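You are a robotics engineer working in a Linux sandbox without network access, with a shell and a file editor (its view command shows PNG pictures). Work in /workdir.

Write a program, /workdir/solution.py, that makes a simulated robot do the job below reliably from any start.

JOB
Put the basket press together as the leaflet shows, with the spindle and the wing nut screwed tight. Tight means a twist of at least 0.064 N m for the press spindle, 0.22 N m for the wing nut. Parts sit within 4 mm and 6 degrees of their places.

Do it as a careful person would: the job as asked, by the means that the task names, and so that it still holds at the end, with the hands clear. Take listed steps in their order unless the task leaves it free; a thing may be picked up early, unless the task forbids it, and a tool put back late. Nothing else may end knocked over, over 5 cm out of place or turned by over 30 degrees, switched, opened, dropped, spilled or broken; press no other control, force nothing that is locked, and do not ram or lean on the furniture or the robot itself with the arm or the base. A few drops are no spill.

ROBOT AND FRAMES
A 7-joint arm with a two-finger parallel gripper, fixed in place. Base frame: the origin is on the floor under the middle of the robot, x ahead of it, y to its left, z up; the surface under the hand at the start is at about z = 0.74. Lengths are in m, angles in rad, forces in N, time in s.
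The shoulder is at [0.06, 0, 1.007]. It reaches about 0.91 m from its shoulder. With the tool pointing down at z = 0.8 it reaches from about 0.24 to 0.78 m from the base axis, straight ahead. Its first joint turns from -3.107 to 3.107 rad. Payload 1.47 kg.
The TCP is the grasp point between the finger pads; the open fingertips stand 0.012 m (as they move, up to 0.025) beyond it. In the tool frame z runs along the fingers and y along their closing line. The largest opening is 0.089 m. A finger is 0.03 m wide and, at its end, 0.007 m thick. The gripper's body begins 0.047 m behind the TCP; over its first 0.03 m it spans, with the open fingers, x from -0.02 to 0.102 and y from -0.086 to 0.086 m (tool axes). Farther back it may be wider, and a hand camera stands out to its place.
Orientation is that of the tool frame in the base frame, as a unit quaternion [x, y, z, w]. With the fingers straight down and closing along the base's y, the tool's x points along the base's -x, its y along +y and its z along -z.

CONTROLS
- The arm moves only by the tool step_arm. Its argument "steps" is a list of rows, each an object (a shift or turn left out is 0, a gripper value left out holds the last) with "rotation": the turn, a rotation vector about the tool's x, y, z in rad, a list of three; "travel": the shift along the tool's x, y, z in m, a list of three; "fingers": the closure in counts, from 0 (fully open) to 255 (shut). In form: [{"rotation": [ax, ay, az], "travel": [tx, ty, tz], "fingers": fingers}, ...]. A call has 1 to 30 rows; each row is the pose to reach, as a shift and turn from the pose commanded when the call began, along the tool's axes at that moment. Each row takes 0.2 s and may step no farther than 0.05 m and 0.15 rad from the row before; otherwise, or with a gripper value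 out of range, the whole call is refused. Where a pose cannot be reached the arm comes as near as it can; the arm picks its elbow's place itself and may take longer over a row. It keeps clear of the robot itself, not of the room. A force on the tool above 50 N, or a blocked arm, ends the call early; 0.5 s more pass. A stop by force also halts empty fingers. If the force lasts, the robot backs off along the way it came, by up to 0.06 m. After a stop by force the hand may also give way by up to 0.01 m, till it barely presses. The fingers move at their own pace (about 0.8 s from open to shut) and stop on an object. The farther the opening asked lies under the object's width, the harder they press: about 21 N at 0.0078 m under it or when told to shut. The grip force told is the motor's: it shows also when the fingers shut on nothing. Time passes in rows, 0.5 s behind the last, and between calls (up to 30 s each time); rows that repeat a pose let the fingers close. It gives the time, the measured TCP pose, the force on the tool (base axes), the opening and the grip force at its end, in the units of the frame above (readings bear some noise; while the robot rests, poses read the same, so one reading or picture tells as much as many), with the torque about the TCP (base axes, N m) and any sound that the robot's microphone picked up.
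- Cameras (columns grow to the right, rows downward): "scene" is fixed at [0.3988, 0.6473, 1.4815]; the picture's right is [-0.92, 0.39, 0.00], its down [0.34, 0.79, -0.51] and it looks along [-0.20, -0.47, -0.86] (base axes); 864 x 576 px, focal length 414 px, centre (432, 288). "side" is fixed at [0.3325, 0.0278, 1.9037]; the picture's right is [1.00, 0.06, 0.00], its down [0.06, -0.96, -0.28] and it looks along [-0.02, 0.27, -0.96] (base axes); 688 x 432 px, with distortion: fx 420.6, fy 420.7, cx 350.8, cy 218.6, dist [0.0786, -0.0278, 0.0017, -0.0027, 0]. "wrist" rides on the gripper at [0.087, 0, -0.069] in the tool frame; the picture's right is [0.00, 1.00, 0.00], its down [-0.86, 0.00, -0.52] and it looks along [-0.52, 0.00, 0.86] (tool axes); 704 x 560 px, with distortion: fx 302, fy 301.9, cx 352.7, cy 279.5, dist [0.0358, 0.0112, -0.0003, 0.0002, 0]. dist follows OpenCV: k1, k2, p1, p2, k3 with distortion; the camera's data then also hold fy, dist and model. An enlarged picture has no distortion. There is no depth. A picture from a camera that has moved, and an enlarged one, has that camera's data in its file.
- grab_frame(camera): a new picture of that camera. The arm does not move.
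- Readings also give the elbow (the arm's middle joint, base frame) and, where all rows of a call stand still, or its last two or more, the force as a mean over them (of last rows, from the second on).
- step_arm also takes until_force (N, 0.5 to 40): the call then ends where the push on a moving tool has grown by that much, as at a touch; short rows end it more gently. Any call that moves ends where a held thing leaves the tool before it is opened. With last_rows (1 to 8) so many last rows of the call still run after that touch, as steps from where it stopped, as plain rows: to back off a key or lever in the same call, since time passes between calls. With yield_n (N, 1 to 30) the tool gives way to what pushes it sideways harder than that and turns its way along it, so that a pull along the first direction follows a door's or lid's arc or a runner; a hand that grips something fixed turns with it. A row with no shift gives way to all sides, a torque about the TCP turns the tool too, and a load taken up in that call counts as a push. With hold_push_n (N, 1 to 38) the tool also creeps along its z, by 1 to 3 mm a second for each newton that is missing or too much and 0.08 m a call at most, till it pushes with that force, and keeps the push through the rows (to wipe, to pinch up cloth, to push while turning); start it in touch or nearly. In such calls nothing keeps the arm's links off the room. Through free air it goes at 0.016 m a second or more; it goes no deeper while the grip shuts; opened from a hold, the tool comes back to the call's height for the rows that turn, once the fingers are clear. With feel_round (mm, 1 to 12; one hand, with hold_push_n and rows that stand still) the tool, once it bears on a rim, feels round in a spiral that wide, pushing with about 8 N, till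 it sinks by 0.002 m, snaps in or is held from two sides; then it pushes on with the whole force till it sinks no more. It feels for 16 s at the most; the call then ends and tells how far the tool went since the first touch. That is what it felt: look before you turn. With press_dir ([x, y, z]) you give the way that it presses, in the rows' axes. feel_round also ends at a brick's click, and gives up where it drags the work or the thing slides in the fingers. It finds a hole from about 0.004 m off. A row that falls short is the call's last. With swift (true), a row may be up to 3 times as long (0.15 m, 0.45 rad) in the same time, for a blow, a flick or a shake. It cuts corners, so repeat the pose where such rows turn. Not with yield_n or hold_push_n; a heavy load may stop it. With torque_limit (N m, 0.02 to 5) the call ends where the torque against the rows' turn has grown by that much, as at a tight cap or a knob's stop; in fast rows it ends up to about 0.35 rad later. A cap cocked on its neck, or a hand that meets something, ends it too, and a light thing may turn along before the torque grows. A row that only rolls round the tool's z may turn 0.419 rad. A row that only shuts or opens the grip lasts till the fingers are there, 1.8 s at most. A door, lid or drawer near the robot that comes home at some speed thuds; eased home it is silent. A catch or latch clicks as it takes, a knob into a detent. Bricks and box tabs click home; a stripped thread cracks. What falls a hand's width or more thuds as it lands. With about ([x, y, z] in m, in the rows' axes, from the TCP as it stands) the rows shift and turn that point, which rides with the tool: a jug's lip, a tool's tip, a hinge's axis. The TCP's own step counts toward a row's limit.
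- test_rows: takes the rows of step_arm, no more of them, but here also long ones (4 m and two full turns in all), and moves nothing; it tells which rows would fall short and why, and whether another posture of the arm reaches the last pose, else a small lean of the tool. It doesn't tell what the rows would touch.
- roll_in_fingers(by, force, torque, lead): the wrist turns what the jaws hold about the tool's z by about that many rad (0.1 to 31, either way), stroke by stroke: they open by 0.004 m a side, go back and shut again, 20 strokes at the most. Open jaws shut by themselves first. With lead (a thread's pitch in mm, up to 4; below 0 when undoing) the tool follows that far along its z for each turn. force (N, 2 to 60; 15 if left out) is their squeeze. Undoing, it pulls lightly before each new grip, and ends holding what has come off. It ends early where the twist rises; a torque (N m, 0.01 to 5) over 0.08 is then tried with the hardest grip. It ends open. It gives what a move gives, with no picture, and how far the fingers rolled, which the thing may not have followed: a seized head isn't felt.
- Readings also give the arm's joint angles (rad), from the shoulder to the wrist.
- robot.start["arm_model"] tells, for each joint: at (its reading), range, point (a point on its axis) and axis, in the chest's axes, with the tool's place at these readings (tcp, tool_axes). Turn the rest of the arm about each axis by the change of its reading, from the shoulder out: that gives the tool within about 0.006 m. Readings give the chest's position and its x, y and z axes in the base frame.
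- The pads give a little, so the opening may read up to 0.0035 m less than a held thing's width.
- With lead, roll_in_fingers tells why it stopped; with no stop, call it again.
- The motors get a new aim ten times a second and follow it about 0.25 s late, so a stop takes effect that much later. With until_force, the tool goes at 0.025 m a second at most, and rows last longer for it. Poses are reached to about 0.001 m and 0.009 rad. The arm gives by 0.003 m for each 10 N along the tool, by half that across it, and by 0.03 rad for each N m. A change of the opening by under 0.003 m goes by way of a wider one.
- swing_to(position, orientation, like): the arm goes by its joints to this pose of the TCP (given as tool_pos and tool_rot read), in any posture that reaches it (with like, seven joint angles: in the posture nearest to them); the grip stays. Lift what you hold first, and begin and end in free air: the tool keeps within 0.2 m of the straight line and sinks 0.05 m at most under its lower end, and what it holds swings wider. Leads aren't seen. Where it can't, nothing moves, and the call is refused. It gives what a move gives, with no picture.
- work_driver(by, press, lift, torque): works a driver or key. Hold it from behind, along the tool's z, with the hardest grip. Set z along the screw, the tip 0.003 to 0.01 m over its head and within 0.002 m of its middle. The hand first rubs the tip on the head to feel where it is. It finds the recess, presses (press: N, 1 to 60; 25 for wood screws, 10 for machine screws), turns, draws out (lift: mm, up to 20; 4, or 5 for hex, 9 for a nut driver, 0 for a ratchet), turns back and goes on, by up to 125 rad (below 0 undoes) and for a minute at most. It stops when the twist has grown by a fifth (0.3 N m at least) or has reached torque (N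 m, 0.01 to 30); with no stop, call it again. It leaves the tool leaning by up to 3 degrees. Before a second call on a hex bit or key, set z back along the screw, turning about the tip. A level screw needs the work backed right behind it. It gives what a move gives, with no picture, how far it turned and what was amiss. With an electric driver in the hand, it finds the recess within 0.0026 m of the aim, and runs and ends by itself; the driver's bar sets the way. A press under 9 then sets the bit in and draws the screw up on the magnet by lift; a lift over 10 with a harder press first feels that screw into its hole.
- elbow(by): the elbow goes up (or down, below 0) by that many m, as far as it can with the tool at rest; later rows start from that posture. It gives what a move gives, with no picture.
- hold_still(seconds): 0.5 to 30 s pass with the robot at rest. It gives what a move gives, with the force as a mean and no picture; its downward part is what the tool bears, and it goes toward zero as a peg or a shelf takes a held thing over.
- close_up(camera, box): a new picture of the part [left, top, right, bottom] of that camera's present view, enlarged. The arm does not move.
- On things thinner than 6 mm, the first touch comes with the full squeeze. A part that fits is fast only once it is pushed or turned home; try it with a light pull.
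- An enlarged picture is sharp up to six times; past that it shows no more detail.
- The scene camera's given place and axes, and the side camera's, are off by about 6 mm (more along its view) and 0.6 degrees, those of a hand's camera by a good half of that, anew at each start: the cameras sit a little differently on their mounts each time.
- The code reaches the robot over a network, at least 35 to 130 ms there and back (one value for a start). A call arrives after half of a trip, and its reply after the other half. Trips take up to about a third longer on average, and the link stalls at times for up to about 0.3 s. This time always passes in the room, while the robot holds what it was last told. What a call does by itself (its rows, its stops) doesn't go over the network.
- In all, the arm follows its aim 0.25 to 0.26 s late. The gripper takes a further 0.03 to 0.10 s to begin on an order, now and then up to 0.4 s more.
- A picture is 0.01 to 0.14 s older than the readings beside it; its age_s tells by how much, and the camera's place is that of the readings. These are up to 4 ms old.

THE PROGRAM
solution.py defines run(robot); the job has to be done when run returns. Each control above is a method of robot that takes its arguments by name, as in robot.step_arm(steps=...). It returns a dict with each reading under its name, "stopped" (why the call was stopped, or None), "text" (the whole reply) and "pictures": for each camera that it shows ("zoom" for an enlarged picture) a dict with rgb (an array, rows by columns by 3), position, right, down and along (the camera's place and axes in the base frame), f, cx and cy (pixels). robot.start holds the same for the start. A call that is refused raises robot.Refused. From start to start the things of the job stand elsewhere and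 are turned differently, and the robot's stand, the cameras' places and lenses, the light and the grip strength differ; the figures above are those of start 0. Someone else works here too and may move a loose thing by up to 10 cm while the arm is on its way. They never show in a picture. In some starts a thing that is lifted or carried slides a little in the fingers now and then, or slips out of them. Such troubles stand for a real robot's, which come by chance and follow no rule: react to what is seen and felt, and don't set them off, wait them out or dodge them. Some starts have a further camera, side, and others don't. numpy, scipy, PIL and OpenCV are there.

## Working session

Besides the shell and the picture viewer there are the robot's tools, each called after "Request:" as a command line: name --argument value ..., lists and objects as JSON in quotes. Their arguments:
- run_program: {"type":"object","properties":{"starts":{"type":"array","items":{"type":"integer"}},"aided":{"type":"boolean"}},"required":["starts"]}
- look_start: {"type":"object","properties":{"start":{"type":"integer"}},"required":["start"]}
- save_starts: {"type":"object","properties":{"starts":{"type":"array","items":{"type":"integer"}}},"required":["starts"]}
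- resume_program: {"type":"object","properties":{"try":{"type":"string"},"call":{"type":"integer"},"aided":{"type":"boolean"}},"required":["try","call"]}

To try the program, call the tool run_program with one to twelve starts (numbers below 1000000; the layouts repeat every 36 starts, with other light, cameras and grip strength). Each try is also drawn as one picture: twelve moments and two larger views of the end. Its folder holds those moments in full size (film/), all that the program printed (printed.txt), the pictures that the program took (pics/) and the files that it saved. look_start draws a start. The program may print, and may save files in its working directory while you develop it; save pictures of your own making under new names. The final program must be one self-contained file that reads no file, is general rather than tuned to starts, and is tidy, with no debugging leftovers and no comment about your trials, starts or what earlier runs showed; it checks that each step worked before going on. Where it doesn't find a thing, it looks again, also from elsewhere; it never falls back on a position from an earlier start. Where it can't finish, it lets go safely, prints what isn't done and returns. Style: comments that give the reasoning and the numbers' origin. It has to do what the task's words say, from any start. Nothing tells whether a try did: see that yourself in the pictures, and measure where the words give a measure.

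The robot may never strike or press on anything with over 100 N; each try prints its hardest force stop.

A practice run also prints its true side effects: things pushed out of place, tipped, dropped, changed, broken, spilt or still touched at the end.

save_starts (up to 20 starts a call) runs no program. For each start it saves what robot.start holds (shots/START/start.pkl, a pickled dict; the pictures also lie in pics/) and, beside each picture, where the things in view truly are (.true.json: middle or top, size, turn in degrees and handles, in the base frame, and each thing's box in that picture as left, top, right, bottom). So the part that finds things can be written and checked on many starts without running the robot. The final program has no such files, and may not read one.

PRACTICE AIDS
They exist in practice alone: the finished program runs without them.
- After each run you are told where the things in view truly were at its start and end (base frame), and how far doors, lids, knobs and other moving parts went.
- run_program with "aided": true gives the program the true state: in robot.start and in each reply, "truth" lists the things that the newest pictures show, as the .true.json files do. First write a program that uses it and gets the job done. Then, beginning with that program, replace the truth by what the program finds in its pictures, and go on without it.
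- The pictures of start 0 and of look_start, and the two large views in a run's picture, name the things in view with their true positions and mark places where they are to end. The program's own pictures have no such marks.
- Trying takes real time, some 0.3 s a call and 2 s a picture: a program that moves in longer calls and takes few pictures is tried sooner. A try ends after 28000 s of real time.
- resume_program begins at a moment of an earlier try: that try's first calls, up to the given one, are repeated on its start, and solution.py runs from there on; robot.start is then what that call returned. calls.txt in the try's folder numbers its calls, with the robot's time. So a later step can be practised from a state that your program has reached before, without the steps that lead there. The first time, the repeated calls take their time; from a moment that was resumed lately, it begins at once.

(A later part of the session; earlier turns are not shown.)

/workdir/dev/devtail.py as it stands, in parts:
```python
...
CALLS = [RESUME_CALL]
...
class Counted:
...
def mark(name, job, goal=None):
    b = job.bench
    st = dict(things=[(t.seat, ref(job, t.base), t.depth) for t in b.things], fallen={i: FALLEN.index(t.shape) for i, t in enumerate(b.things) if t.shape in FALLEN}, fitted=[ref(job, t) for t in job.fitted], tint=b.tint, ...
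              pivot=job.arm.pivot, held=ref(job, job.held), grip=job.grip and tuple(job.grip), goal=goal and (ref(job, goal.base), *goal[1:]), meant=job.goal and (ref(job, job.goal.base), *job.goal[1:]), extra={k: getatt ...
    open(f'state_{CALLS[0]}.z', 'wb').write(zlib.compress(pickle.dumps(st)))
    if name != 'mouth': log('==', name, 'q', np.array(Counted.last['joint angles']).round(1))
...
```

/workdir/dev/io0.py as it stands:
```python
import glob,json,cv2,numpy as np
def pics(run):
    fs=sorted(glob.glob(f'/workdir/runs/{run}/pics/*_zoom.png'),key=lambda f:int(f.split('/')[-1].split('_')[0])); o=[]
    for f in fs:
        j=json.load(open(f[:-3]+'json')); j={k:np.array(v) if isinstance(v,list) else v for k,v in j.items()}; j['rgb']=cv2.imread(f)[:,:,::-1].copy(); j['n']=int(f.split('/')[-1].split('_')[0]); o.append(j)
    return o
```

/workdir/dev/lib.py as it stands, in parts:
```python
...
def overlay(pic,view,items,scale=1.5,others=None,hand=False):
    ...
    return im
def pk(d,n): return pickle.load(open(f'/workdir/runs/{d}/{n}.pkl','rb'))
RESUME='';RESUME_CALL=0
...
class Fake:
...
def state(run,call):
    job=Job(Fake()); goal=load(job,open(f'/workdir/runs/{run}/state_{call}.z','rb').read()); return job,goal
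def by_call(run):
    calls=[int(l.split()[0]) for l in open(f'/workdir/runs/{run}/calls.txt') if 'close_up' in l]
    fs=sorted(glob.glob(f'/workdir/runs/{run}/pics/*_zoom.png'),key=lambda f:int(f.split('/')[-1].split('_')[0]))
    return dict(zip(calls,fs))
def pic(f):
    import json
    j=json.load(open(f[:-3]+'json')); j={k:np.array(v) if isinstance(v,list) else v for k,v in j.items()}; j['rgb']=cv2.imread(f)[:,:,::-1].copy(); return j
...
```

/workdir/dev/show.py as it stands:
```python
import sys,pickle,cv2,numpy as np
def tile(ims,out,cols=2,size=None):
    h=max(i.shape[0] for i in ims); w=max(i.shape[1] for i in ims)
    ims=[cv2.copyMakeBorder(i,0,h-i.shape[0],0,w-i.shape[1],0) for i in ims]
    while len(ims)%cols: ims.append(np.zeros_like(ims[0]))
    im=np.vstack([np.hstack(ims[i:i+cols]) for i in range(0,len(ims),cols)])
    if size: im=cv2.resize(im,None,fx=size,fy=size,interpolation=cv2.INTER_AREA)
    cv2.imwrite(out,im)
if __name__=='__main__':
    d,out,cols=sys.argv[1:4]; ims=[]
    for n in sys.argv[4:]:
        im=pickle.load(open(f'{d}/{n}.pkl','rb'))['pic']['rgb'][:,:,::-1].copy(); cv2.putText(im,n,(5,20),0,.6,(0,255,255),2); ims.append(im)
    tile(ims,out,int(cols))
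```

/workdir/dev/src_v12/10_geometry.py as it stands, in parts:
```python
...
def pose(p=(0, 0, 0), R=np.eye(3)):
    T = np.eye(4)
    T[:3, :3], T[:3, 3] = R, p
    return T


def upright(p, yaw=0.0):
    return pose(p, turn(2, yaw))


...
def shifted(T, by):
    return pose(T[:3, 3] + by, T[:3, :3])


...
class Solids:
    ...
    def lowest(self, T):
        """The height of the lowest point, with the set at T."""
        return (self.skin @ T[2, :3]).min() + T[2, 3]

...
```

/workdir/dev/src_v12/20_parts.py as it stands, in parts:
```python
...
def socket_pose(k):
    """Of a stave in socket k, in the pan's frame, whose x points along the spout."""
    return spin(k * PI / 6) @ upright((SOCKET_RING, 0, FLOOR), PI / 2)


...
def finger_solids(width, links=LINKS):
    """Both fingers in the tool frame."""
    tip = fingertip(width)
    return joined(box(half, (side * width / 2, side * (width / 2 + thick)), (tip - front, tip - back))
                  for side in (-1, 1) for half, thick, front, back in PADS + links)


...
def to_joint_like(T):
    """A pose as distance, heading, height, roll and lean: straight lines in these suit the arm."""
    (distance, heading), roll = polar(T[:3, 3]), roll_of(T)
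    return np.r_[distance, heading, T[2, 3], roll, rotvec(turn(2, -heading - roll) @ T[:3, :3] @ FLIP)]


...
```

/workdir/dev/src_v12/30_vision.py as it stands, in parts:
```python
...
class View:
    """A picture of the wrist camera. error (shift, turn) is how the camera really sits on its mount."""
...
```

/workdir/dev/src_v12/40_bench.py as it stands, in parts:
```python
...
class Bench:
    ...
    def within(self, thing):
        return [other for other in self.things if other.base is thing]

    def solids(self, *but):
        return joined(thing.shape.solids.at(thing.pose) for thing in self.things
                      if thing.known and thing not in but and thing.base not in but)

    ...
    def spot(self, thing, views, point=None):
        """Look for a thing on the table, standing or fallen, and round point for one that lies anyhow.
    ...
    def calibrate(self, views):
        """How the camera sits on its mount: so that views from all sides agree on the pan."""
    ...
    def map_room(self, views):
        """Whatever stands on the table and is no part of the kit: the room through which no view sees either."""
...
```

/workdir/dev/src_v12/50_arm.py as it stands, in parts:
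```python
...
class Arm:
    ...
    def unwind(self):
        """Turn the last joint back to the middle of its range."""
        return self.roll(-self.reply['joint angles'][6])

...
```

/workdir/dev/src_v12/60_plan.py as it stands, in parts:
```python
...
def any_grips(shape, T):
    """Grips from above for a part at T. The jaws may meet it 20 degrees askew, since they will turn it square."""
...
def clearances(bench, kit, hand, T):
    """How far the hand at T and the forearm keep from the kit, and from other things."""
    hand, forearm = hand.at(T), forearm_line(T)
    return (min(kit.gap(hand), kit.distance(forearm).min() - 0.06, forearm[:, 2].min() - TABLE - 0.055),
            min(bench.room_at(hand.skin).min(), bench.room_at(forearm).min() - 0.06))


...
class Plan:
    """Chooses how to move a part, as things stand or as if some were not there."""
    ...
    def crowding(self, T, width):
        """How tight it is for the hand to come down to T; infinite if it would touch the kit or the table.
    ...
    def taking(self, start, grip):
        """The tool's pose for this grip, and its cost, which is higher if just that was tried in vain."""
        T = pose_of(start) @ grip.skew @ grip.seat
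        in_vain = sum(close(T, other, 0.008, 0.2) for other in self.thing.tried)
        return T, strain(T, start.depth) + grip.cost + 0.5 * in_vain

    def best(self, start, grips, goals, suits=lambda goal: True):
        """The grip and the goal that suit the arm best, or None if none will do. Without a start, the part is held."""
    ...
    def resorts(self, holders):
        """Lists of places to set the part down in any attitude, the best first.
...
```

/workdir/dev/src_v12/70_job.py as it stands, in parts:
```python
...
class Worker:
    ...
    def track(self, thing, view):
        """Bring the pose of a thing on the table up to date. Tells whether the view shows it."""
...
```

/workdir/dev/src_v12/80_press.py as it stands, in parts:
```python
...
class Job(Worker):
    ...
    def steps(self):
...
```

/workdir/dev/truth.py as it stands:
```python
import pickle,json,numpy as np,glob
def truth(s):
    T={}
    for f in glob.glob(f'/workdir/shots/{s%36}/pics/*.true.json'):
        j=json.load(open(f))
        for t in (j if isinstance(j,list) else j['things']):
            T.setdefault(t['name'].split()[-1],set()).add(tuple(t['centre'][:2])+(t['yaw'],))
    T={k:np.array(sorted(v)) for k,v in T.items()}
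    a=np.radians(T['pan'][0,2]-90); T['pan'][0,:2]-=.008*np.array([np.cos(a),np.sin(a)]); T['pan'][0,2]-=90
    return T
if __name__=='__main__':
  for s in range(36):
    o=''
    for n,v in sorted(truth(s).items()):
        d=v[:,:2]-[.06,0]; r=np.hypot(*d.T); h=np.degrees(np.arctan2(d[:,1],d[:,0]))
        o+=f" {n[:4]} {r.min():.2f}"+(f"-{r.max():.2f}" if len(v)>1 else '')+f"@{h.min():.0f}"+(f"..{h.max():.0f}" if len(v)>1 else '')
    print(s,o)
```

View /workdir/dev/a.jpg

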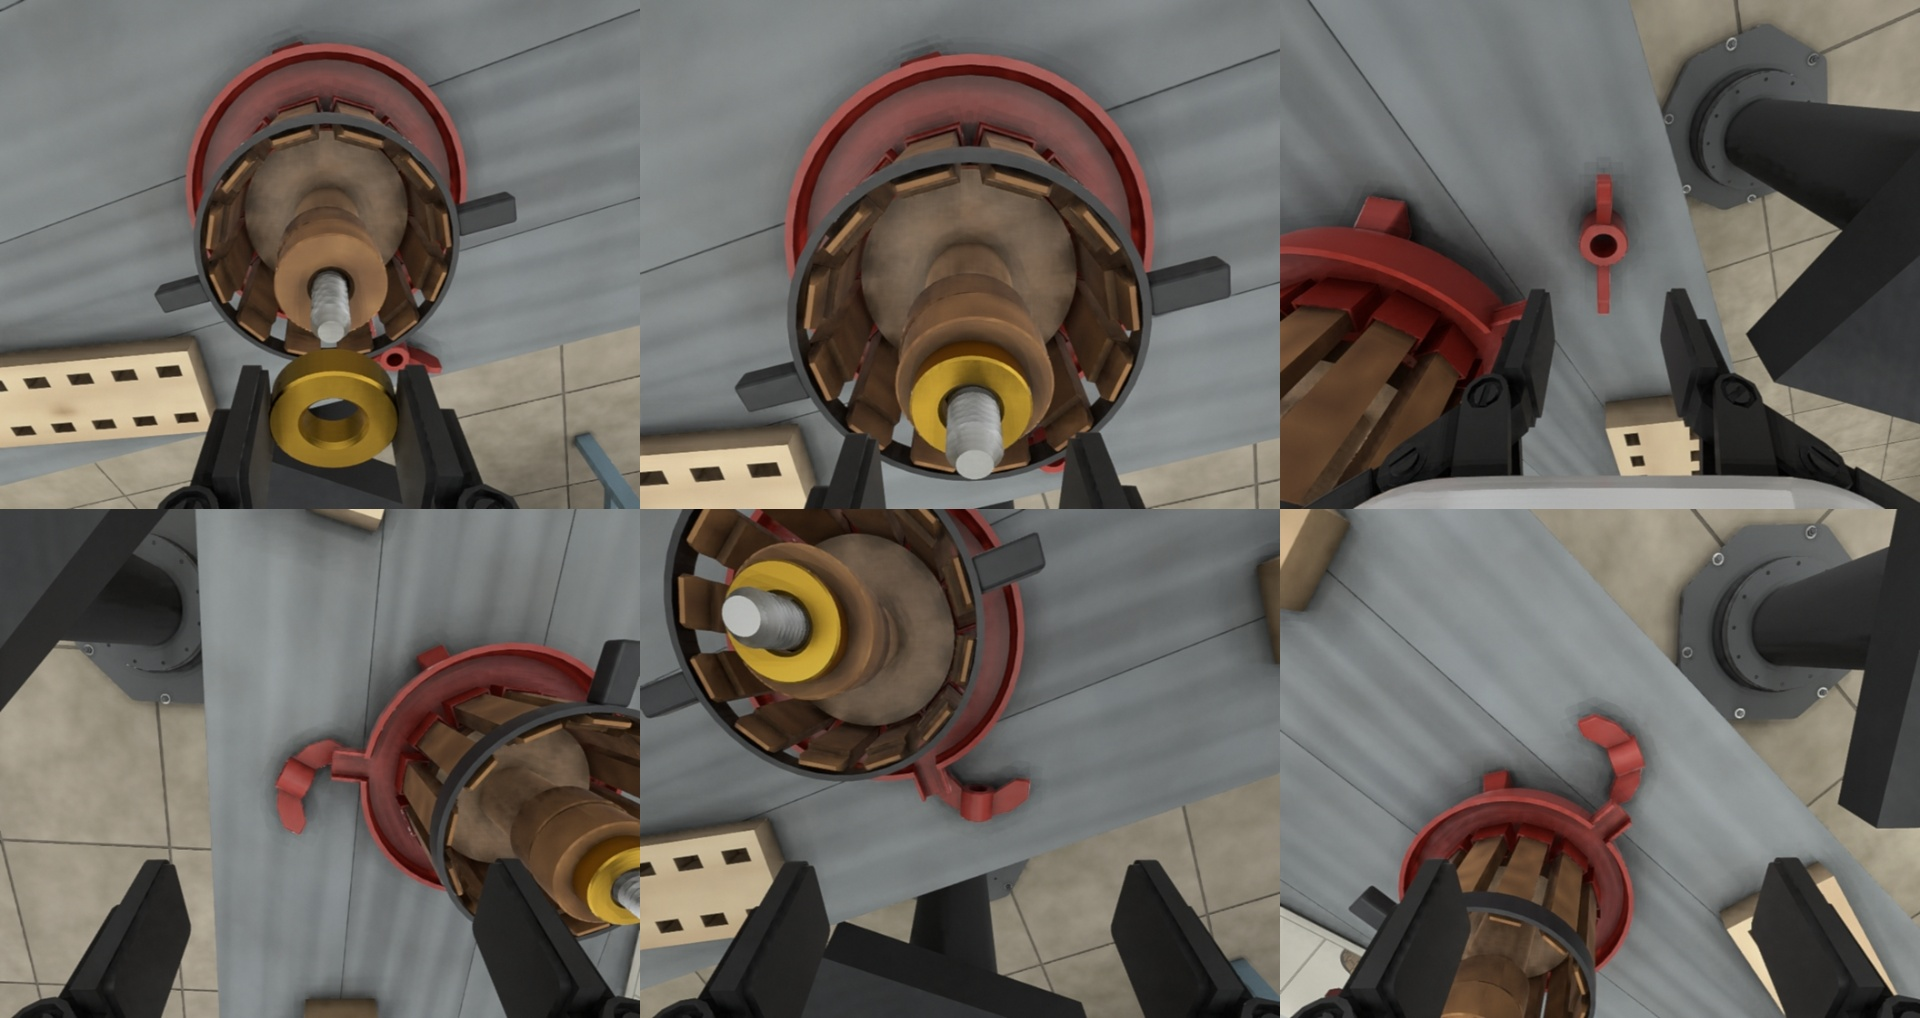

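```bash
cd /workdir; cat dev/src/40_bench.py; sed -n 130,200p dev/src/20_parts.py
```

```text
# ---------------------------------------------------------------------------
# What stands where
# ---------------------------------------------------------------------------

class Thing:
    """A part, the rack or the stand.

    seat is its pose in its base (a thing, the arm, or None for the table), depth how far it sticks in there.
    """

    def __init__(self, name, shape):
        self.name, self.shape = name, shape
        self.tried = []                # the tool's poses with which it was to be taken, since it last was
        self.put(None)

    @property
    def known(self):
        return self.seat is not None and (not isinstance(self.base, Thing) or self.base.known)

    @property
    def pose(self):
        return self.seat if self.base is None else self.base.pose @ self.seat

    @property
    def middle(self):
        return apply(self.pose, self.shape.height / 2 * UP)

    def put(self, seat, base=None, depth=0.0):
        self.seat, self.base, self.depth = seat, base, depth


SEATED_PLAY = [0.0015, 0.0015, 0.003, 0.03, 0.03, 0.03]        # how far a part in its seat may well be off
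VOXEL = 5 * CELL


def by_shoulder(shape, T, views):
    """A fallen stave looks alike from both ends but for its shoulder: turn T to where that shows."""
    edges = shape.edges
    marks = edges[(edges[:, 2] > shape.height - 0.001) & (abs(edges[:, 0] + 0.044) < 0.0055)]
    shifts = np.outer(np.linspace(-0.002, 0.002, 9), T[:3, 0])
    ends = [T, T @ spin(PI)]
    scores = [sum(agreement(view, moved(marks, end), shifts, 0).sum(1) for view in views).max() for end in ends]
    log('ends', len(marks), len(views), *scores)  #dev
    return ends[np.argmax(scores)]


def by_taper(T, views):
    """A fallen spindle looks alike from both ends but for its taper: turn T so. views show each end, front first."""
    shifts = np.array(list(itertools.product(*[spaced(-0.008, 0.008, 0.00025)] * 2, [0])))
    ends = [T @ spin(angle) @ pose((SPINDLE_LENGTH / 2, 0, FALLEN_SPINDLE.height / 2)) for angle in (0, PI)]
    ahead, behind = (np.subtract(*(agreement(view, moved(spindle_end(taper), end), shifts, 0).mean(1).max()
                                   for taper in (TAPER, CHAMFER))) for end, view in zip(ends, views))
    log('taper', ahead, behind)  #dev
    return T @ spin(PI * (ahead > behind))


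def ways_to_lie(thing):
    """The shapes that a thing may have on the table. The spindle can't stand by itself."""
    standing = thing.shape.standing
    return [shape for shape in (standing, *FALLEN) if shape.standing is standing and shape is not SPINDLE]


class Bench:
    """All that is known of the table: the kit, and the room that other things take up."""

    def __init__(self):
        self.pan, self.rack, self.stand = Thing('pan', PAN), Thing('rack', RACK), Thing('stand', STAND)
        self.disc, self.hoop = Thing('drain disc', DISC), Thing('hoop', HOOP)
        self.follower, self.spindle = Thing('follower', FOLLOWER), Thing('spindle', SPINDLE)
        self.washer, self.nut = Thing('washer', WASHER), Thing('wing nut', NUT)
        self.blocks = [Thing('block', BLOCK) for _ in range(2)]
        self.staves = [Thing('stave', STAVE) for _ in RACK_HOLES]
        for stave, hole in zip(self.staves, RACK_HOLES):
            stave.put(pose((*hole, RACK_FLOOR)), self.rack, RACK_TOP - RACK_FLOOR)
        self.spindle.put(pose(STAND_FLOOR * UP), self.stand, STAND_TOP - STAND_FLOOR)
        # Large things first: once they are found, their colour can't be taken for a smaller one's.
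        self.things = [self.pan, self.rack, self.follower, self.stand, self.hoop, self.disc, self.nut, self.washer,
                       *self.blocks, self.spindle, *self.staves]
        self.tint = self.table = self.room = None

    def within(self, thing):
        return [other for other in self.things if other.base is thing]

    def solids(self, *but):
        return joined(thing.shape.solids.at(thing.pose) for thing in self.things
                      if thing.known and thing not in but and thing.base not in but)

    def whole(self, thing):
        """The shape of a thing with all that it holds."""
        shape = copy.copy(thing.shape)
        for part in self.within(thing):
            shape.solids = shape.solids + part.shape.solids.at(part.seat)
            shape.edges = np.vstack([shape.edges, moved(part.shape.edges, part.seat)])
            shape.flanks = [*shape.flanks, *(flank + part.seat[2, 3] * np.array([0, 1, 0, 1])
                                             for flank in part.shape.flanks)]
        return shape

    def fit(self, thing, T, views, within, rise=0.0):
        """The best pose near T of a thing that stands on the table, and its support."""
        shape, others = self.whole(thing), self.solids(thing)
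        seen = edges_in(views, shape, T, others)
        views = [view for view, _ in sorted(seen, key=lambda pair: -len(pair[1]) * pair[0].scale(T[:3, 3]))[:3]]
        turns = shape.period / 2 if thing is self.nut else min(within / shape.radius, shape.period / 2)
        T = search(shape, T, views, others, [within, within, 0, 0, 0, turns])
        if rise:
            T = search(shape, T, views, others, [0.006, 0.006, rise, 0, 0, 0])
        free = [0.004, 0.004, rise, 0, 0, turns]
        if shape.standing is STAVE and thing.shape in FALLEN:
            T = by_shoulder(shape, refine(shape, T, views, others, free)[0], views)
        return refine(shape, T, views, others, free)

    def fit_held(self, thing, view, hold):
        """The pose of a held part that reaches so far into the fingers, and its support.

        Between the pads it can slide down and swing about the closing line; the nut can also turn on its hub.
        A slide toward the camera would hardly show, so none is looked for.
        """
        T, shape, others = view.tool @ thing.seat, thing.shape, self.solids(thing)
        jaws = upright(view.pinch, np.arctan2(view.tool[1, 1], view.tool[0, 1]) - PI / 2)
        swing = 0.6 if thing in (self.nut, self.hoop) else 0.3     # the one's hub is round, the other's lever long
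        if thing is self.nut:
            T = search(shape, T, [view], others, [0, 0, 0, 0, 0, 0.6], T)
        slid = search(shape, T, [view], others, [0, 0, (-hold, 0.008), 0, 0, 0], jaws, 0.001)
        swung = search(shape, T, [view], others, [0, 0, (-hold, 0.008), 0, swing, 0], jaws)
        swung = search(shape, swung, [view], others, [0, 0, 0.004, 0, 0.04, 0], jaws, 0.001)
        starts = T, slid, swung
        # These two come so near the camera that a millimetre along the closing line is many pixels.
        if shape.standing in (STAVE, SPINDLE):
            starts = [search(shape, start, [view], others, [0, 0.002, 0, 0.02, 0, 0], jaws, 0.0005) for start in starts]
        return likeliest([refine(shape, start, [view], others, [0.001, 0.001, 0.003, 0.01, 0.05, 0.01], jaws, 0.002)
                          for start in starts], 0.03)

    def fit_seated(self, thing, views, turns=0.0):
        """The pose of a part that was set into its seat, and its support. It may have stuck higher up, or askew."""
        T, shape, others = thing.pose, thing.shape, self.solids(thing)
        T = search(shape, T, views, others, [0, 0, 0, 0, 0, turns])
        stuck = search(shape, T, views, others, [0, 0, (0.004, np.clip(thing.depth, 0.02, 0.06)), 0, 0, 0], step=0.001)
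        askew = search(shape, T, views, others, [0, 0, (0.002, 0.02), 0.14, 0.14, 0])
        return likeliest([refine(shape, start, views, others, SEATED_PLAY) for start in (T, stuck, askew)], 0.06)

    def by_spout(self, T, views):
        """The pan looks the same every 30 degrees but for its spout: turn T to where that shows red."""
        spout = list(itertools.product((0.112, 0.118), (-0.008, 0, 0.008), [0.052]))
        return max((T @ spin(k * PI / 6) for k in range(12)), key=lambda T: sum(
            sample(colours_of(view, self.tint)['red'], view.pixels(apply(T, spout))).sum() for view in views))

    def likely(self):
        """Weights for the map's cells within reach: once the table is known, what seems to lie off it counts less."""
        reach = np.hypot(MAP_X[:, None] - SHOULDER[0], MAP_Y)
        within = (reach > 0.15) & (reach < 0.98)
        if self.table is None:
            return within
        top = cv2.morphologyEx((self.table > 0).astype('u1'), cv2.MORPH_CLOSE, np.ones((5, 5)))
        return within * cv2.resize(0.5 + 0.5 * top, (len(MAP_Y), len(MAP_X)))

    def best_match(self, thing, views):
        """The likeliest pose of a thing all over these views and its support; None and 0 if nothing will do."""
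        others, best, most = self.solids(thing), (None, 0), 0
        # It can't be where a heavy thing is; a light one it may have pushed aside.
        heavy = joined(one.shape.solids.at(one.pose) for one in (self.pan, self.rack, self.stand)
                       if one.known and one is not thing)
        for score, T in candidates(thing.shape, views, self.tint, others, self.likely()):
            T, support = self.fit(thing, T, views, 0.01)
            if thing is self.pan:
                T = search(PAN, T, views, others, [0.002, 0.002, 0, 0, 0, PI / 12])
                T, support = self.fit(thing, self.by_spout(T, views), views, 0.004)
            log('cand', round(thing.shape.height, 3), score, support, T[:2, 3], yaw_of(T)) if thing.shape.standing in (STAVE, SPINDLE) and support > 0.3 else None  #dev
            if support > thing.shape.sure and support + score > most and heavy.gap(thing.shape.solids.at(T)) > -0.004:
                best, most = (T, support), support + score
        return best

    def alike(self, thing, shape):
        """The solids of the other things that have this shape's colour; brown is a kind of wood."""
        return joined(other.shape.solids.at(other.pose) for other in self.things if other is not thing
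                      and shape.colour in (other.shape.colour, other.shape.colour.replace('brown', 'wood')))

    def patches(self, thing, views, last):
        """Points to look closely at: where the thing last was, and where a view shows a patch of its colour."""
        found = [match for shape in ways_to_lie(thing) for view in views
                 for match in candidates(shape, [view], self.tint, self.alike(thing, shape), self.likely())]
        points = [last]
        for _, T in sorted(found, key=lambda match: 0.7 * apart(match[1], pose(last)) - match[0]):
            if polar(T[:3, 3])[0] < 0.85 and all(apart(T, pose(other)) > 0.08 for other in points):
                points.append(T[:3, 3])
        return points

    def stain(self, thing, views, point):
        """Voxels round a point, and whether the thing's colour shows there: 1 for yes, 0 for unseen, -2 for no."""
        shape, across = thing.shape.standing, np.arange(-0.14, 0.14, GRAIN)
        voxels = np.stack(np.meshgrid(point[0] + across, point[1] + across, TABLE + 0.12 + across, indexing='ij'), -1)
        slabs, stain = voxels.reshape(len(voxels), -1, 3), 0
        for view in views:
            colours = colours_of(view, self.tint)
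            seen = colours['seen'] * ~view.mask(self.alike(thing, shape), 2)
            own = np.maximum(colours[shape.colour], colours['rough'] * (shape.colour == 'bright'))     # steel in shade
            stain += sample((3 * own - 2) * seen, view.pixels(slabs)) / len(views)
        # It can't be in another thing, unless in a hole of the rack.
        for solids, value in (self.solids(thing), -2), (RACK.solids.at(self.rack.pose), 0):
            stain[np.array([solids.near(slab, 0).distance(slab) for slab in slabs]) < -0.001] = value
        return voxels, np.where(slabs[..., 2] < TABLE - 0.001, -2, stain).reshape(voxels.shape[:3])

    def best_anyhow(self, thing, views, point):
        """Like best_match, for a part in any attitude that these views show from near, round this point."""
        shape, others, best, most = thing.shape.standing, self.solids(thing), (None, 0), -np.inf
        middle = pose(shape.height / 2 * UP)
        for score, guess in guesses(shape, views, *self.stain(thing, views, point)):
            for T in guess, guess @ pose(shape.height * UP, FLIP):         # colour hardly tells its ends apart
                tilts = [0.005 / max(shape.radius, shape.height / 2)] * 2 + [0.005 / shape.radius * bool(shape.period)]
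                for ranges in [0.002, 0.002, 0.012, 0, 0, 0], [0.004] * 3 + tilts:
                    T = search(shape, T, views, others, ranges, T @ middle)
                T, support = refine(shape, T, views, others, [0.003] * 3 + tilts, T @ middle)
                height = shape.solids.lowest(T) - TABLE
                rests = height > -0.003 and min(others.gap(shape.solids.at(T)), height) < 0.006
                merit = score + support + 0.07 * T[2, 2]                   # it was carried upright
                log('anyhow', support, score, rests, T[:3, 3], np.degrees(lean_of(T))) if support > 0.3 else None  #dev
                if rests and support > SURE_IN_PAN.get(shape, SURE) and merit > most:
                    best, most = (T, support), merit
        return best

    def spot(self, thing, views, point=None):
        """Look for a thing on the table, standing or fallen, and round point for one that lies anyhow.

        Sets its shape and pose and tells whether it was found.
        """
        before, matches = thing.shape, []
        for shape in ways_to_lie(thing):
            thing.shape = shape
            matches.append((shape, *self.best_match(thing, views)))
        shape, T, support = max(matches, key=lambda match: match[2])
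        if point is not None:
            anyhow = self.best_anyhow(thing, views, point)
            if anyhow[1] > support + 0.06:
                shape, (T, support) = shape.standing, anyhow
        thing.shape = shape if support else before
        if support:
            thing.put(T)
        return support > 0

    def calibrate(self, views):
        """How the camera sits on its mount: so that views from all sides agree on the pan."""
        first, marks = self.pan.pose, PAN.edges[::12, :3]
        fits = [(view, *self.fit(self.pan, first, [view], 0.02, rise=0.016)) for view in views]
        fits = [(view, view.pixels(apply(T, marks))) for view, T, support in fits if support > SURE]
        if len(fits) < 4:
            return None

        def placed(x):
            return first @ upright((x[6], x[7], 0), x[8])

        def misses(x):
            for view in views:
                view.correct(x[:6])
            return np.concatenate([view.pixels(apply(placed(x), marks)) - pixels for view, pixels in fits]).ravel()

        x = least_squares(misses, np.zeros(9), x_scale=0.01, loss='soft_l1').x
        error = x[:6].copy()
        T, support = refine(PAN, placed(x), [view for view, _ in fits], Solids(), [0.003, 0.003, 0, 0, 0, 0.03],
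                            error=error)
        for view in views:
            view.correct(error)
        self.pan.put(self.by_spout(T, views))
        return error if support > SURE else None

    def take_tint(self, views):
        """The table's tint, from all round the pan."""
        around = apply(self.pan.pose, np.vstack([circle(radius, 0)[:, :3] for radius in (0.14, 0.16, 0.18)]))
        pixels = [(view, view.pixels(around)) for view in views]
        self.tint = np.median(np.vstack([sample(view.image, u)[view.shows(u), 1:] for view, u in pixels]), 0)
        for view in views:
            view.colours = None

    def map_room(self, views):
        """Whatever stands on the table and is no part of the kit: the room through which no view sees either."""
        kit = self.solids()
        heights = TABLE + np.arange(0.005, 0.45, VOXEL)
        voxels = np.stack(np.meshgrid(MAP_X[::5], MAP_Y[::5], heights, indexing='ij'), -1)
        free, seen = False, False
        for view in views:
            colours = colours_of(view, self.tint)
            table = cv2.medianBlur((colours['bare'] > 0.5).astype('u1'), 9)      # drops seams and grain
            clear = np.maximum(table, view.mask(kit, int(0.012 * view.scale(self.pan.pose[:3, 3]))) * colours['seen'])
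            pixels = view.pixels(voxels.reshape(len(voxels), -1, 3))
            free = free | (sample(clear.astype('f4'), pixels) > 0.5).reshape(voxels.shape[:3])
            seen = seen | (sample(colours['seen'], view.pixels(voxels[:, :, 0])) > 0.5)
        bare = map_of(views, self.tint, 'bare', TABLE, kit)[::5, ::5] > 0.5
        _, labels = cv2.connectedComponents(cv2.morphologyEx(bare.astype('u1'), cv2.MORPH_OPEN, np.ones((3, 3))))
        cells = np.argwhere(labels == np.bincount(labels[labels > 0]).argmax())
        top = np.zeros(bare.shape, 'u1')
        cv2.fillConvexPoly(top, cv2.boxPoints(cv2.minAreaRect(cells[:, ::-1].astype('f4'))).round().astype('i4'), 1)
        # The outermost 4 cm are left out, lest the floor beyond the edge be taken for a thing on the table.
        taken = np.logical_and.accumulate(~free, 2) & (seen & (distance_transform_edt(top) * VOXEL > 0.04))[..., None]
        self.room = (distance_transform_edt(~taken) - 0.5) * VOXEL
        self.table = distance_transform_edt(top * free[..., 0]) * VOXEL

    def table_at(self, point):
        """How far the table goes on round this point, with nothing on it but the kit."""
        return map_coordinates(self.table, (point[:2, None] - [[MAP_X[0]], [MAP_Y[0]]]) / VOXEL, order=1)[0]

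    def room_at(self, points):
        """How far these points are from things that are no part of the kit."""
        return map_coordinates(self.room, ((points - [MAP_X[0], MAP_Y[0], TABLE + 0.005]) / VOXEL).T,
                               order=1, mode='nearest')
    + box((-0.098, -0.069), 0.007, (0.002, 0.013)),
    [circle(radius, z) for radius in (0.066, 0.069) for z in (0, 0.015)]
    + [both_ways(line((0.07, -0.007, z), (0.098, -0.007, z), (0.098, 0.007, z), (0.07, 0.007, z), pitch=0.003))
       for z in (0.002, 0.013)],
    'dark', 0.008, period=PI)
WING = [(0.015, 0.024), (0.032, 0.04), (0.044, 0.04), (0.044, 0.028)]       # a wing's back, from the hub outward
NUT = Shape(
    tube(0.015, 0, 0.026) + box(0.03, 0.004, (0.008, 0.024)) + box((0.032, 0.044), 0.004, (0.026, 0.04))
    + box((-0.044, -0.032), 0.004, (0.026, 0.04)),
    [circle(0.015, 0.026 - ROUNDED), circle(0.0084, 0.026), circle(0.015, ROUNDED)]
    + [both_ways(line(*[(x, y, z) for x, z in WING], pitch=0.003)) for y in (-0.004, 0.004)]
    + [both_ways(line((0.044, -0.004, 0.04), (0.044, 0.004, 0.04), pitch=0.002))],
    'red', 0.028, [(0.015, 0, 0.015, 0.026)], period=PI)
STAVE = Shape(      # the foot is chamfered for 3 mm, the tenon for its last 6 mm
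    box(0.011, 0.006, (0.003, STAVE_SHOULDER)) + box(0.011, 0.0025, (STAVE_SHOULDER, 0.104))
    + box(0.009, 0.001, (0, STAVE_TOP)),
    [posts(0.011, 0.006, 0.003, STAVE_SHOULDER, pitch=0.006), frame(0.011, 0.006, 0.003, pitch=0.002),
     frame(0.011, 0.006, STAVE_SHOULDER, pitch=0.003), frame(0.009, 0.001, STAVE_TOP, pitch=0.004)]
    + [line((0.011 * i, 0.0025 * j, STAVE_SHOULDER), (0.011 * i, 0.0025 * j, 0.104), (0.009 * i, 0.001 * j, STAVE_TOP),
            pitch=0.002) for i in (-1, 1) for j in (-1, 1)],
    'brown', STAVE_SHOULDER, period=PI)
RACK = Shape(
    box(0.143, 0.055, (0, RACK_TOP)),
    [frame(0.143, 0.055, z, pitch=0.008) for z in (0, RACK_TOP)]
    + [moved(frame(0.012, 0.007, RACK_TOP, pitch=0.006), pose((*hole, 0))) for hole in RACK_HOLES],
    'wood', RACK_TOP, period=PI)
STAND = Shape(
    box(0.04, 0.04, (0, STAND_TOP)),
    [frame(0.04, 0.04, 0), frame(0.04, 0.04, STAND_TOP), posts(0.04, 0.04, 0, STAND_TOP)],
    'wood', STAND_TOP, period=PI / 2)
SPINDLE = Shape(
    tube(0.0079, CHAMFER, SPINDLE_LENGTH - TAPER) + tube(0.0045, 0, SPINDLE_LENGTH),
    [circle(0.0049, SPINDLE_LENGTH), circle(0.0049, 0), circle(0.0079, CHAMFER)], 'bright', SPINDLE_LENGTH,
    [(0.0079, CHAMFER, 0.0079, SPINDLE_LENGTH - TAPER), (0.0079, SPINDLE_LENGTH - TAPER, 0.0049, SPINDLE_LENGTH)])
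# Grey on grey, the outline of the spindle is faint when it lies on the table.
FALLEN_SPINDLE = Fallen(SPINDLE, 0, 0.016, 0.016, 'rough', blur=2 / 3 * PITCH, sure=0.85 * SURE)
FALLEN = [Fallen(STAVE, PI / 2, 0.022, 0.012, 'brown'), Fallen(STAVE, 0, 0.012, 0.022, 'brown'), FALLEN_SPINDLE]


def spindle_end(taper):
    """The outline of the last 9 mm of the fallen spindle, with the end's face at the origin and facing x."""
    side = [(0, 0.0049, 0), *((-back, radius, 0) for back, radius
                              in zip(np.arange(taper, 0.0091, PITCH / 2), itertools.cycle((0.0079, 0.0067))))]
    return line(*(np.array(side[::-1]) * [1, -1, 1]), *side, pitch=0.0005)


# ---------------------------------------------------------------------------
# The hand and the arm
# ---------------------------------------------------------------------------

SHOULDER = np.array([0.06, 0.0, 1.007])
OPEN = 0.089
PINCH = 0.003      # the pads press hardest so far behind the fingertips: about this point a held part swings
FLIP = np.diag([1.0, -1.0, -1.0])
# The wrist camera in the tool frame, as the task gives it: its axes are right, down and along.
MOUNT = pose((0.0867, 0, -0.0693), np.array([[0, 1, 0], [-0.8556, 0, -0.5176], [-0.5176, 0, 0.8556]]).T)
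PICTURE, FOCUS = (704, 560), 302
# From arm_model: the wrist's centre lies so far behind the TCP and so far aside; the two links' lengths.
WRIST_BACK, WRIST_ASIDE, UPPER_ARM, FOREARM = 0.247, 0.076, 0.298, 0.351


def fingertip(width):
    """How far the fingertips stand beyond the TCP: they ride on links of 55 mm (12 mm open, 25 mm shut)."""
    return np.sqrt(0.055 ** 2 - (0.0355 - (OPEN - width) / 2) ** 2) - 0.030


# A finger from its tip on back, in stretches: half its breadth, its thickness, and where the stretch begins and ends.
PADS = ((0.015, 0.007, 0, 0.02), (0.015, 0.013, 0.02, 0.038))
LINKS = ((0.018, 0.034, 0.038, 0.07),)                     # with room to spare
LINKS_AS_SEEN = ((0.015, 0.013, 0.038, 0.048), (0.014, 0.018, 0.048, 0.054), (0.014, 0.026, 0.054, 0.06),
                 (0.014, 0.042, 0.06, 0.075))
```

```bash
cd /workdir; sed -n 1,130p dev/src/20_parts.py; cat dev/x11.py; cat dev/t62.py | head -60
```

```text
# ---------------------------------------------------------------------------
# The kit. Sizes were measured in enlarged pictures; each part's origin is the middle of its
# underside, with z up as the leaflet shows it.
# ---------------------------------------------------------------------------

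TABLE = 0.74                       # as the task gives it; the calibration corrects what is seen of it
FLOOR = 0.045                      # of the pan, above the table
SOCKET_RING, SOCKET_TOP = 0.062, 0.067
STAVE_SHOULDER, STAVE_TOP = 0.094, 0.110
RACK_FLOOR, RACK_TOP = 0.006, 0.028
RACK_HOLES = [(0.046 * (i - 2.5), y) for i in range(6) for y in (-0.032, 0.032)]
STAND_FLOOR, STAND_TOP = 0.004, 0.040
SPINDLE_LENGTH, TAPER, CHAMFER = 0.196, 0.006, 0.003      # it is tapered at its top, chamfered at its foot
BORE = 0.0088                      # radius of the holes that go over the spindle, under their chamfers
ROUNDED = 0.0007                   # by so much a rounded corner shifts the edge that one sees
PITCH = 0.003                      # of the spindle's thread
SPINDLE_LOOSE, SPINDLE_HOME = 0.0403, 0.0293       # the height of its foot in the pan, set in and screwed down
NUT_LOOSE = 0.2103                 # the height of the wing nut where the thread begins
SURE = 0.5                         # a part's edges find a support of 0.6 to 0.9 where it is, up to 0.45 in clutter


def circle(radius, z, ridge=False):
    """Samples of an edge: a row for each, with its place, its direction and whether it is a bright line."""
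    angles = np.linspace(0, 2 * PI, int(np.clip(radius * 1500, 20, 100)), endpoint=False)
    c, s, one = np.cos(angles), np.sin(angles), np.ones_like(angles)
    return np.c_[radius * c, radius * s, z * one, -s, c, 0 * one, ridge * one]


def line(*corners, pitch=0.004, ridge=False):
    """Samples of the straight edges from corner to corner."""
    rows = []
    for a, b in zip(np.array(corners[:-1], float), np.array(corners[1:], float)):
        count = max(2, int(length(b - a) / pitch))
        for share in np.arange(1, count + 1) / (count + 1):
            rows.append(np.r_[a + share * (b - a), (b - a) / length(b - a), ridge])
    return np.array(rows)


def frame(x, y, z, **how):
    return line((-x, -y, z), (x, -y, z), (x, y, z), (-x, y, z), (-x, -y, z), **how)


def posts(x, y, bottom, top, **how):
    return np.vstack([line((i, j, bottom), (i, j, top), **how) for i in (-x, x) for j in (-y, y)])


def moved(edges, T):
    return np.c_[apply(T, edges[:, :3]), edges[:, 3:6] @ T[:3, :3].T, edges[:, 6]]


def both_ways(edges):
    return np.vstack([edges, moved(edges, spin(PI))])


class Shape:
    """A part's solids and edges, and how to spot it: by its colour at the height of its main face.

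    flanks are round walls (radius and height of the lower rim, then of the upper), whose outline depends
    on the view; period is the turn after which the part looks the same (0: it is round); blur is what it
    takes to make its outline smooth; sure is the support above which it is taken to be there.
    """

    def __init__(self, solids, edges, colour, face, flanks=(), period=0.0, blur=0.0005, sure=SURE):
        self.solids, self.edges, self.flanks, self.period = solids, np.vstack(edges), flanks, period
        self.colour, self.face, self.blur, self.sure = colour, face, blur, sure
        self.radius, self.height = length(solids.skin[:, :2]).max(), solids.skin[:, 2].max()
        self.outline = Solids(solids.poses, solids.halves + UP, solids.radii)      # as it is seen from above, at z = 0
        self.standing, self.rest = self, np.eye(4)

    def edges_from(self, eye):
        edges = [self.edges]
        for lower, bottom, upper, top in self.flanks:
            at_eye = lower + (upper - lower) * (eye[2] - bottom) / (top - bottom)
            if abs(at_eye) < length(eye[:2]):
                for angle in np.arctan2(eye[1], eye[0]) + np.arccos(at_eye / length(eye[:2])) * np.array([1, -1]):
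                    edges.append(line(lower * level(angle) + bottom * UP, upper * level(angle) + top * UP,
                                      pitch=0.004 if lower == upper else 0.001))
        return np.vstack(edges)


class Fallen(Shape):
    """A long part that lies along x with its foot ahead, turned by roll about its length.

    rest is the frame of the standing part in this one.
    """

    def __init__(self, standing, roll, width, height, colour, **more):
        rest = pose((standing.height / 2, 0, height / 2), turn(1, -PI / 2) @ turn(2, roll))
        super().__init__(standing.solids.at(rest), [moved(standing.edges, rest)], colour, height, period=PI, **more)
        self.outline = self.solids.at(pose(-height / 2 * UP))
        self.standing, self.rest, self.width = standing, rest, width

    def edges_from(self, eye):
        return moved(self.standing.edges_from(apply(inverse(self.rest), eye)), self.rest)


def socket_pose(k):
    """Of a stave in socket k, in the pan's frame, whose x points along the spout."""
    return spin(k * PI / 6) @ upright((SOCKET_RING, 0, FLOOR), PI / 2)


def ring_shape(radius, height, colour):
    return Shape(tube(radius, 0, height),
                 [circle(radius, height - ROUNDED), circle(radius, ROUNDED), circle(BORE, height - 0.0018)],
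                 colour, height, [(radius, 0, radius, height)])


PAN = Shape(
    tube(0.098, 0, FLOOR - 0.002) + tube(0.1, 0.04, 0.059, bore=0.0958) + box((0.1, 0.124), 0.012, (0, 0.056))
    + tube(0.0708, 0.04, SOCKET_TOP - 0.001, bore=0.0535)
    + joined(box((0.085, 0.106), 0.012, (0, 0.02)).at(spin(foot)) for foot in (PI / 3, PI, -PI / 3)),
    [circle(0.1, 0.059), circle(0.0958, 0.059), circle(0.0083, FLOOR - 0.001)]
    + [moved(frame(0.0132, 0.0082, SOCKET_TOP - FLOOR, pitch=0.006, ridge=True), socket_pose(k)) for k in range(12)],
    'red', 0.055, period=2 * PI)
DISC = Shape(
    tube(0.0505, 0, 0.003) + tube(0.014, 0, 0.024),
    [circle(0.0505, 0), circle(0.0505, 0.003), circle(0.014, 0.024 - ROUNDED), circle(BORE, 0.022)],
    'bright', 0.003, [(0.014, 0.003, 0.014, 0.024)])
SURE_IN_PAN = {DISC: 0.72}         # the empty pan's rings pass for its edges with a support of up to 0.66
FOLLOWER = Shape(
    tube(0.054, 0, 0.016) + tube(0.021, 0, 0.074),
    [circle(0.054, 0.016), circle(0.054, ROUNDED), circle(0.021, 0.074 - ROUNDED), circle(BORE, 0.072)],
    'wood', 0.016, [(0.021, 0.016, 0.021, 0.074)])
BLOCK = ring_shape(0.026, 0.022, 'brown')
WASHER = ring_shape(0.0188, 0.012, 'yellow')
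HOOP = Shape(
    tube(0.069, 0, 0.015, bore=0.066) + box((0.069, 0.098), 0.007, (0.002, 0.013))
    + box((-0.098, -0.069), 0.007, (0.002, 0.013)),

def experiment(job, goal):
    rng = np.random.default_rng(int(abs(job.arm.pose[:3, 3]).sum() * 1e5) + SEED)
    b, arm = job.bench, job.arm
    rest = [b.hoop, b.follower, b.spindle, *b.blocks, b.washer, b.nut]
    if rng.random() < PSTAVES: victims = [b.staves[k] for k in rng.choice(12, 4, replace=False)] + [b.disc] * (rng.random() < PDISC)
    else: victims = [rest[k] for k in rng.choice(7, 4, replace=False)]
    step, travel, armed = arm.step, job.travel, [False]
    def travel2(T):
        armed[0] = job.held in victims and job.goal.base is b.pan
        try: return travel(T)
        finally: armed[0] = False
    def step2(rows, **how):
        if not armed[0]: return step(rows, **how)
        armed[0] = False; thing = job.held; victims.remove(thing)
        k = rng.integers(min(4, len(rows) - 1), len(rows)); rows = rows[:k + 5]
        steps = [dict(travel=row[:3, 3].tolist(), rotation=rotvec(row).tolist()) for row in rows]
        steps[k]['fingers'] = int(255 * (1 - (job.grip.width + 0.006) / OPEN))
        at = arm.pose @ rows[k] @ thing.seat
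        arm.call('step_arm', steps=steps)
        arm.lift(0.02); arm.fingers(job.grip.width - 0.012)
        log('DROP', thing.name, k, at[:3, 3], 'from pan', apart(at, b.pan.pose))
        print('DROP', thing.name)
        raise Mishap('dropped on purpose')
    arm.step, job.travel = step2, travel2
    steps = job.steps()[:-2]
    for n, (name, fn) in enumerate(steps):
        job.done = n
        if n < SKIP: continue
        if n > 3 and not victims and name.startswith('the'): break
        try:
            job.persist(name, fn)
        except GiveUp as why:
            log('LOST', name, why); print('LOST', name, why)
            job.leave()
            return
    print('ALL RECOVERED')
SEED, PSTAVES, PDISC = 1, 0.6, 0.5
from lib import *
class Stop(Exception): pass
def go(run,c,name):
    job,_=state(run,c); b=job.bench; thing=[s for s in b.things if s.name==name and s.base is None][0]
    def pick(t,g,goal):
        T=t.pose@g.skew@g.seat; G=pose_of(goal)@g.seat
        print(run,thing.name,'->',t.name,t is thing,f'{time.time()-t0:.0f}s lean {np.degrees(lean_of(t.pose)):.0f} w {g.width} cost {g.cost:.2f} pick lean {180-np.degrees(lean_of(T)):.0f} goal',goal.base and goal.base.name,(pose_of(goal)-t.pose)[:2,3].round(3),f'lean {180-np.degrees(lean_of(G)):.0f} part {np.degrees(lean_of(pose_of(goal))):.0f}',apply(g.seat,(fingertip(g.width)-.003)*UP).round(3),flush=True)
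        if t is thing: raise Stop
        t.put(goal.seat,goal.base,goal.depth); job.fitted.discard(t)
    job.pick=pick
    try:
        for _ in range(10):
            t0=time.time(); job.pick_for(thing,[])
    except Stop: pass
    except GiveUp as e: print(run,thing.name,'NONE',f'{time.time()-t0:.0f}s',flush=True)
go(sys.argv[1],sys.argv[2],sys.argv[3])
```

```bash
cd /workdir/dev; cat > t81.py <<'E'
from lib import *
run='054_start266'
m=by_call(run); calls=sorted(m); print(calls[:12])
job=Job(Fake()); b=job.bench
views=[View(pic(m[c]),0.089,np.zeros(6)) for c in calls[:6]]
b.tint=np.median(views[0].image[:300,:,1:],(0,1))
print(b.spot(b.pan,views[:1]), b.pan.pose[:3,3])
job.calibrate(views)
for t in b.things:
    if t.base is None and not t.known: print(t.name,b.spot(t,views),t.pose[:3,3] if t.known else None)
b.map_room(views)
# as at the end
for k,s in enumerate(b.staves): s.put(socket_pose(k),b.pan,0.02)
b.disc.put(pose(FLOOR*UP),b.pan); b.hoop.put(upright((FLOOR+STAVE_SHOULDER)*UP,PI/2),b.pan); b.follower.put(pose((FLOOR+DISC.height)*UP),b.pan)
b.spindle.put(pose(SPINDLE_HOME*UP),b.pan); b.blocks[0].put(pose(HUB_TOP*UP),b.pan); b.blocks[1].put(pose((HUB_TOP+.022)*UP),b.pan); b.washer.put(pose((HUB_TOP+.044)*UP),b.pan)
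job.fitted=set(b.within(b.pan))
last=[View(pic(m[c]),0.089,job.arm.error) for c in calls[-3:]]
job.track(b.pan,last[0])
print(b.spot(b.nut,last,b.nut.middle), b.nut.pose.round(3), b.pan.pose[:3,3])
job.done=24
import os; os.chdir('/workdir/runs/'+run); CALLS[0]=509; job.goal=Goal(b.pan,upright(NUT_LOOSE*UP),0.015); job.grip=GRIPS[NUT][0]
Counted.last={'t':0,'joint angles':[0]*7}
mark('x',job)
tile([overlay(pic(m[c]),v,[(NUT,b.nut.pose)],1.0) for c,v in zip(calls[-3:],last)],'/workdir/dev/a.jpg',3,1.0)
print([n for n,_ in job.steps()].index('the wing nut'))
E
python3 t81.py
```

```text
[4, 6, 8, 10, 12, 14, 16, 18, 21, 29, 37, 40]
True [0.499 0.255 0.74 ]
rack True [0.182 0.4   0.74 ]
follower True [0.705 0.155 0.74 ]
stand True [ 0.663 -0.037  0.74 ]
hoop True [0.372 0.541 0.74 ]
drain disc True [0.829 0.064 0.74 ]
wing nut True [0.382 0.124 0.74 ]
washer True [ 0.77  -0.061  0.74 ]
block True [0.583 0.105 0.74 ]
block True [0.51  0.043 0.74 ]
True [[ 0.303  0.158  0.94   0.39 ]
 [-0.923 -0.195  0.331  0.134]
 [ 0.235 -0.968  0.087  0.753]
 [ 0.     0.     0.     1.   ]] [0.496 0.257 0.74 ]
23
```

View /workdir/dev/a.jpg

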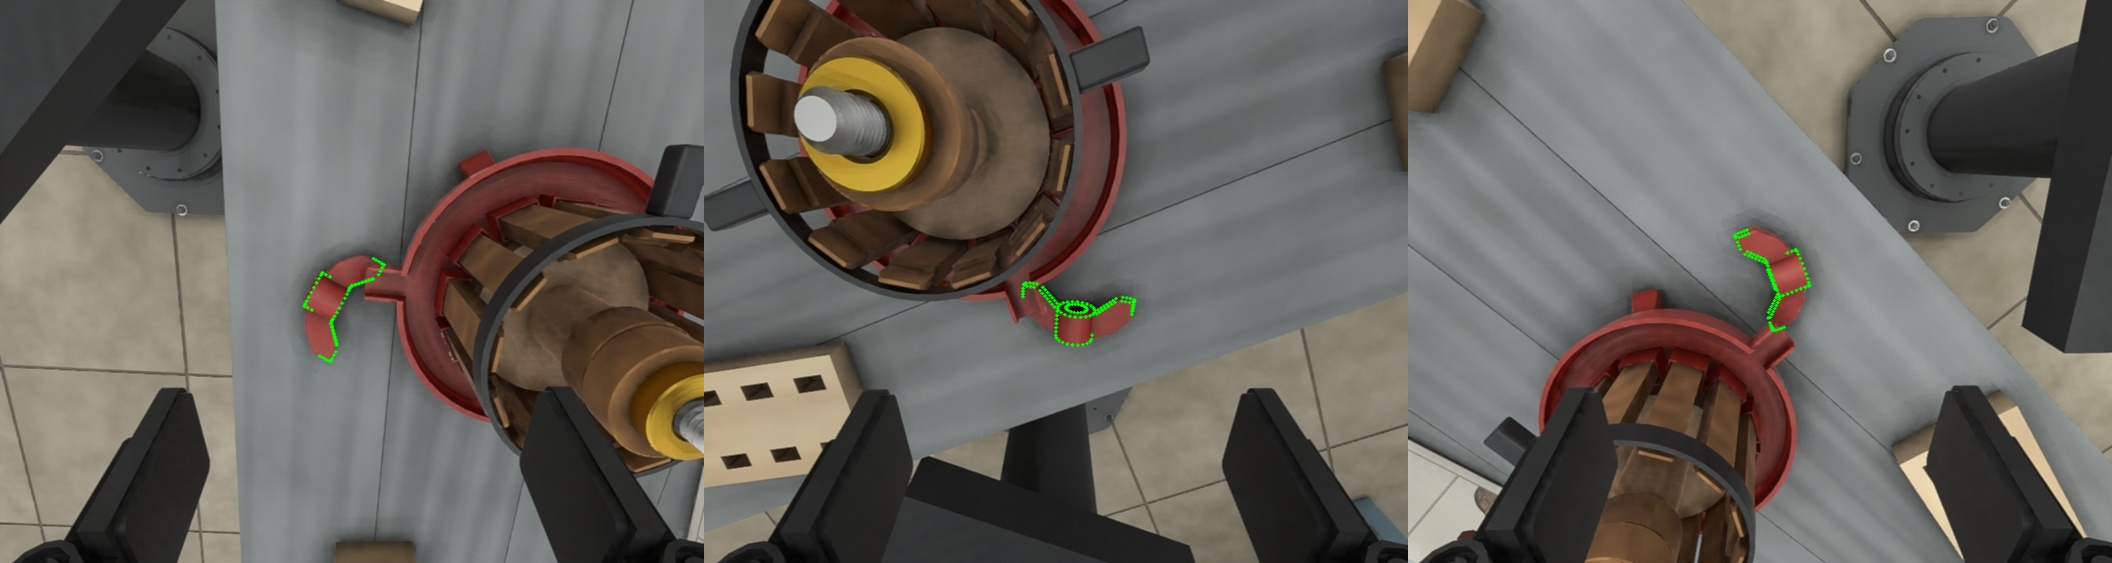

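```bash
cd /workdir/dev; cat > t82.py <<'E'
from lib import *
job,_=state('054_start266',509); b=job.bench; thing=b.nut
plan=Plan(b,thing); start=Goal(None,thing.seat,0)
own=thing.shape.solids.at(thing.pose); plan.links=LINKS_AS_SEEN
options = sorted(((*plan.taking(start, grip), grip) for grip in any_grips(thing.shape, thing.pose)), key=lambda o:o[1])
print(len(options), sum(o[1]<np.inf for o in options))
import collections
C=collections.Counter(); ok=[]
for T,cost,grip in options:
    if cost==np.inf: C['strain']+=1; continue
    opened, shut = HAND + finger_solids(round(grip.opening, 3)), finger_solids(round(grip.width + 0.002, 3))
    if opened.lowest(T)<=TABLE+.0015: C['table']+=1; continue
    if own.gap(shut.at(thing.pose @ grip.seat)) <= 0: C['shut']+=1; continue
    if not all(own.gap(opened.at(shifted(T, rise * UP))) > 0.001 for rise in RISES): C['open']+=1; continue
    c=plan.crowding(T,grip.opening)
    if c==np.inf: C['crowd']+=1; print(to_joint_like(T).round(2), [np.round(clearances(b,plan.kit,HAND+finger_solids(round(grip.opening,3),LINKS_AS_SEEN),shifted(T,r*UP))[0],3) for r in RISES]) if C['crowd']<15 else None; continue
    C['ok']+=1; ok.append((cost+c,grip))
print(C)
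for goals in plan.resorts(False): print(len(goals), [bool(plan.best(None,[g],goals)) for _,g in ok[:5]])
E
python3 t82.py
```

```text
5280 2634
[ 0.37  0.4   0.78 -0.09 -0.24  0.    0.  ] [np.float64(-0.028), np.float64(-0.027), np.float64(-0.028), np.float64(-0.007)]
[ 0.37  0.4   0.78 -0.08 -0.24 -0.07 -0.  ] [np.float64(-0.028), np.float64(-0.026), np.float64(-0.026), np.float64(-0.001)]
[ 0.37  0.4   0.78 -0.07 -0.24 -0.14 -0.  ] [np.float64(-0.024), np.float64(-0.028), np.float64(-0.022), np.float64(0.003)]
[ 0.37  0.4   0.78 -0.09 -0.24  0.    0.  ] [np.float64(-0.028), np.float64(-0.027), np.float64(-0.028), np.float64(-0.007)]
[ 0.37  0.4   0.78 -0.08 -0.24 -0.07 -0.  ] [np.float64(-0.028), np.float64(-0.026), np.float64(-0.026), np.float64(-0.001)]
[ 0.37  0.4   0.78 -0.07 -0.24 -0.14 -0.  ] [np.float64(-0.024), np.float64(-0.028), np.float64(-0.022), np.float64(0.003)]
Counter({'strain': 2646, 'table': 1832, 'shut': 796, 'crowd': 6})
72 []
72 []
72 []
72 []
72 []
```

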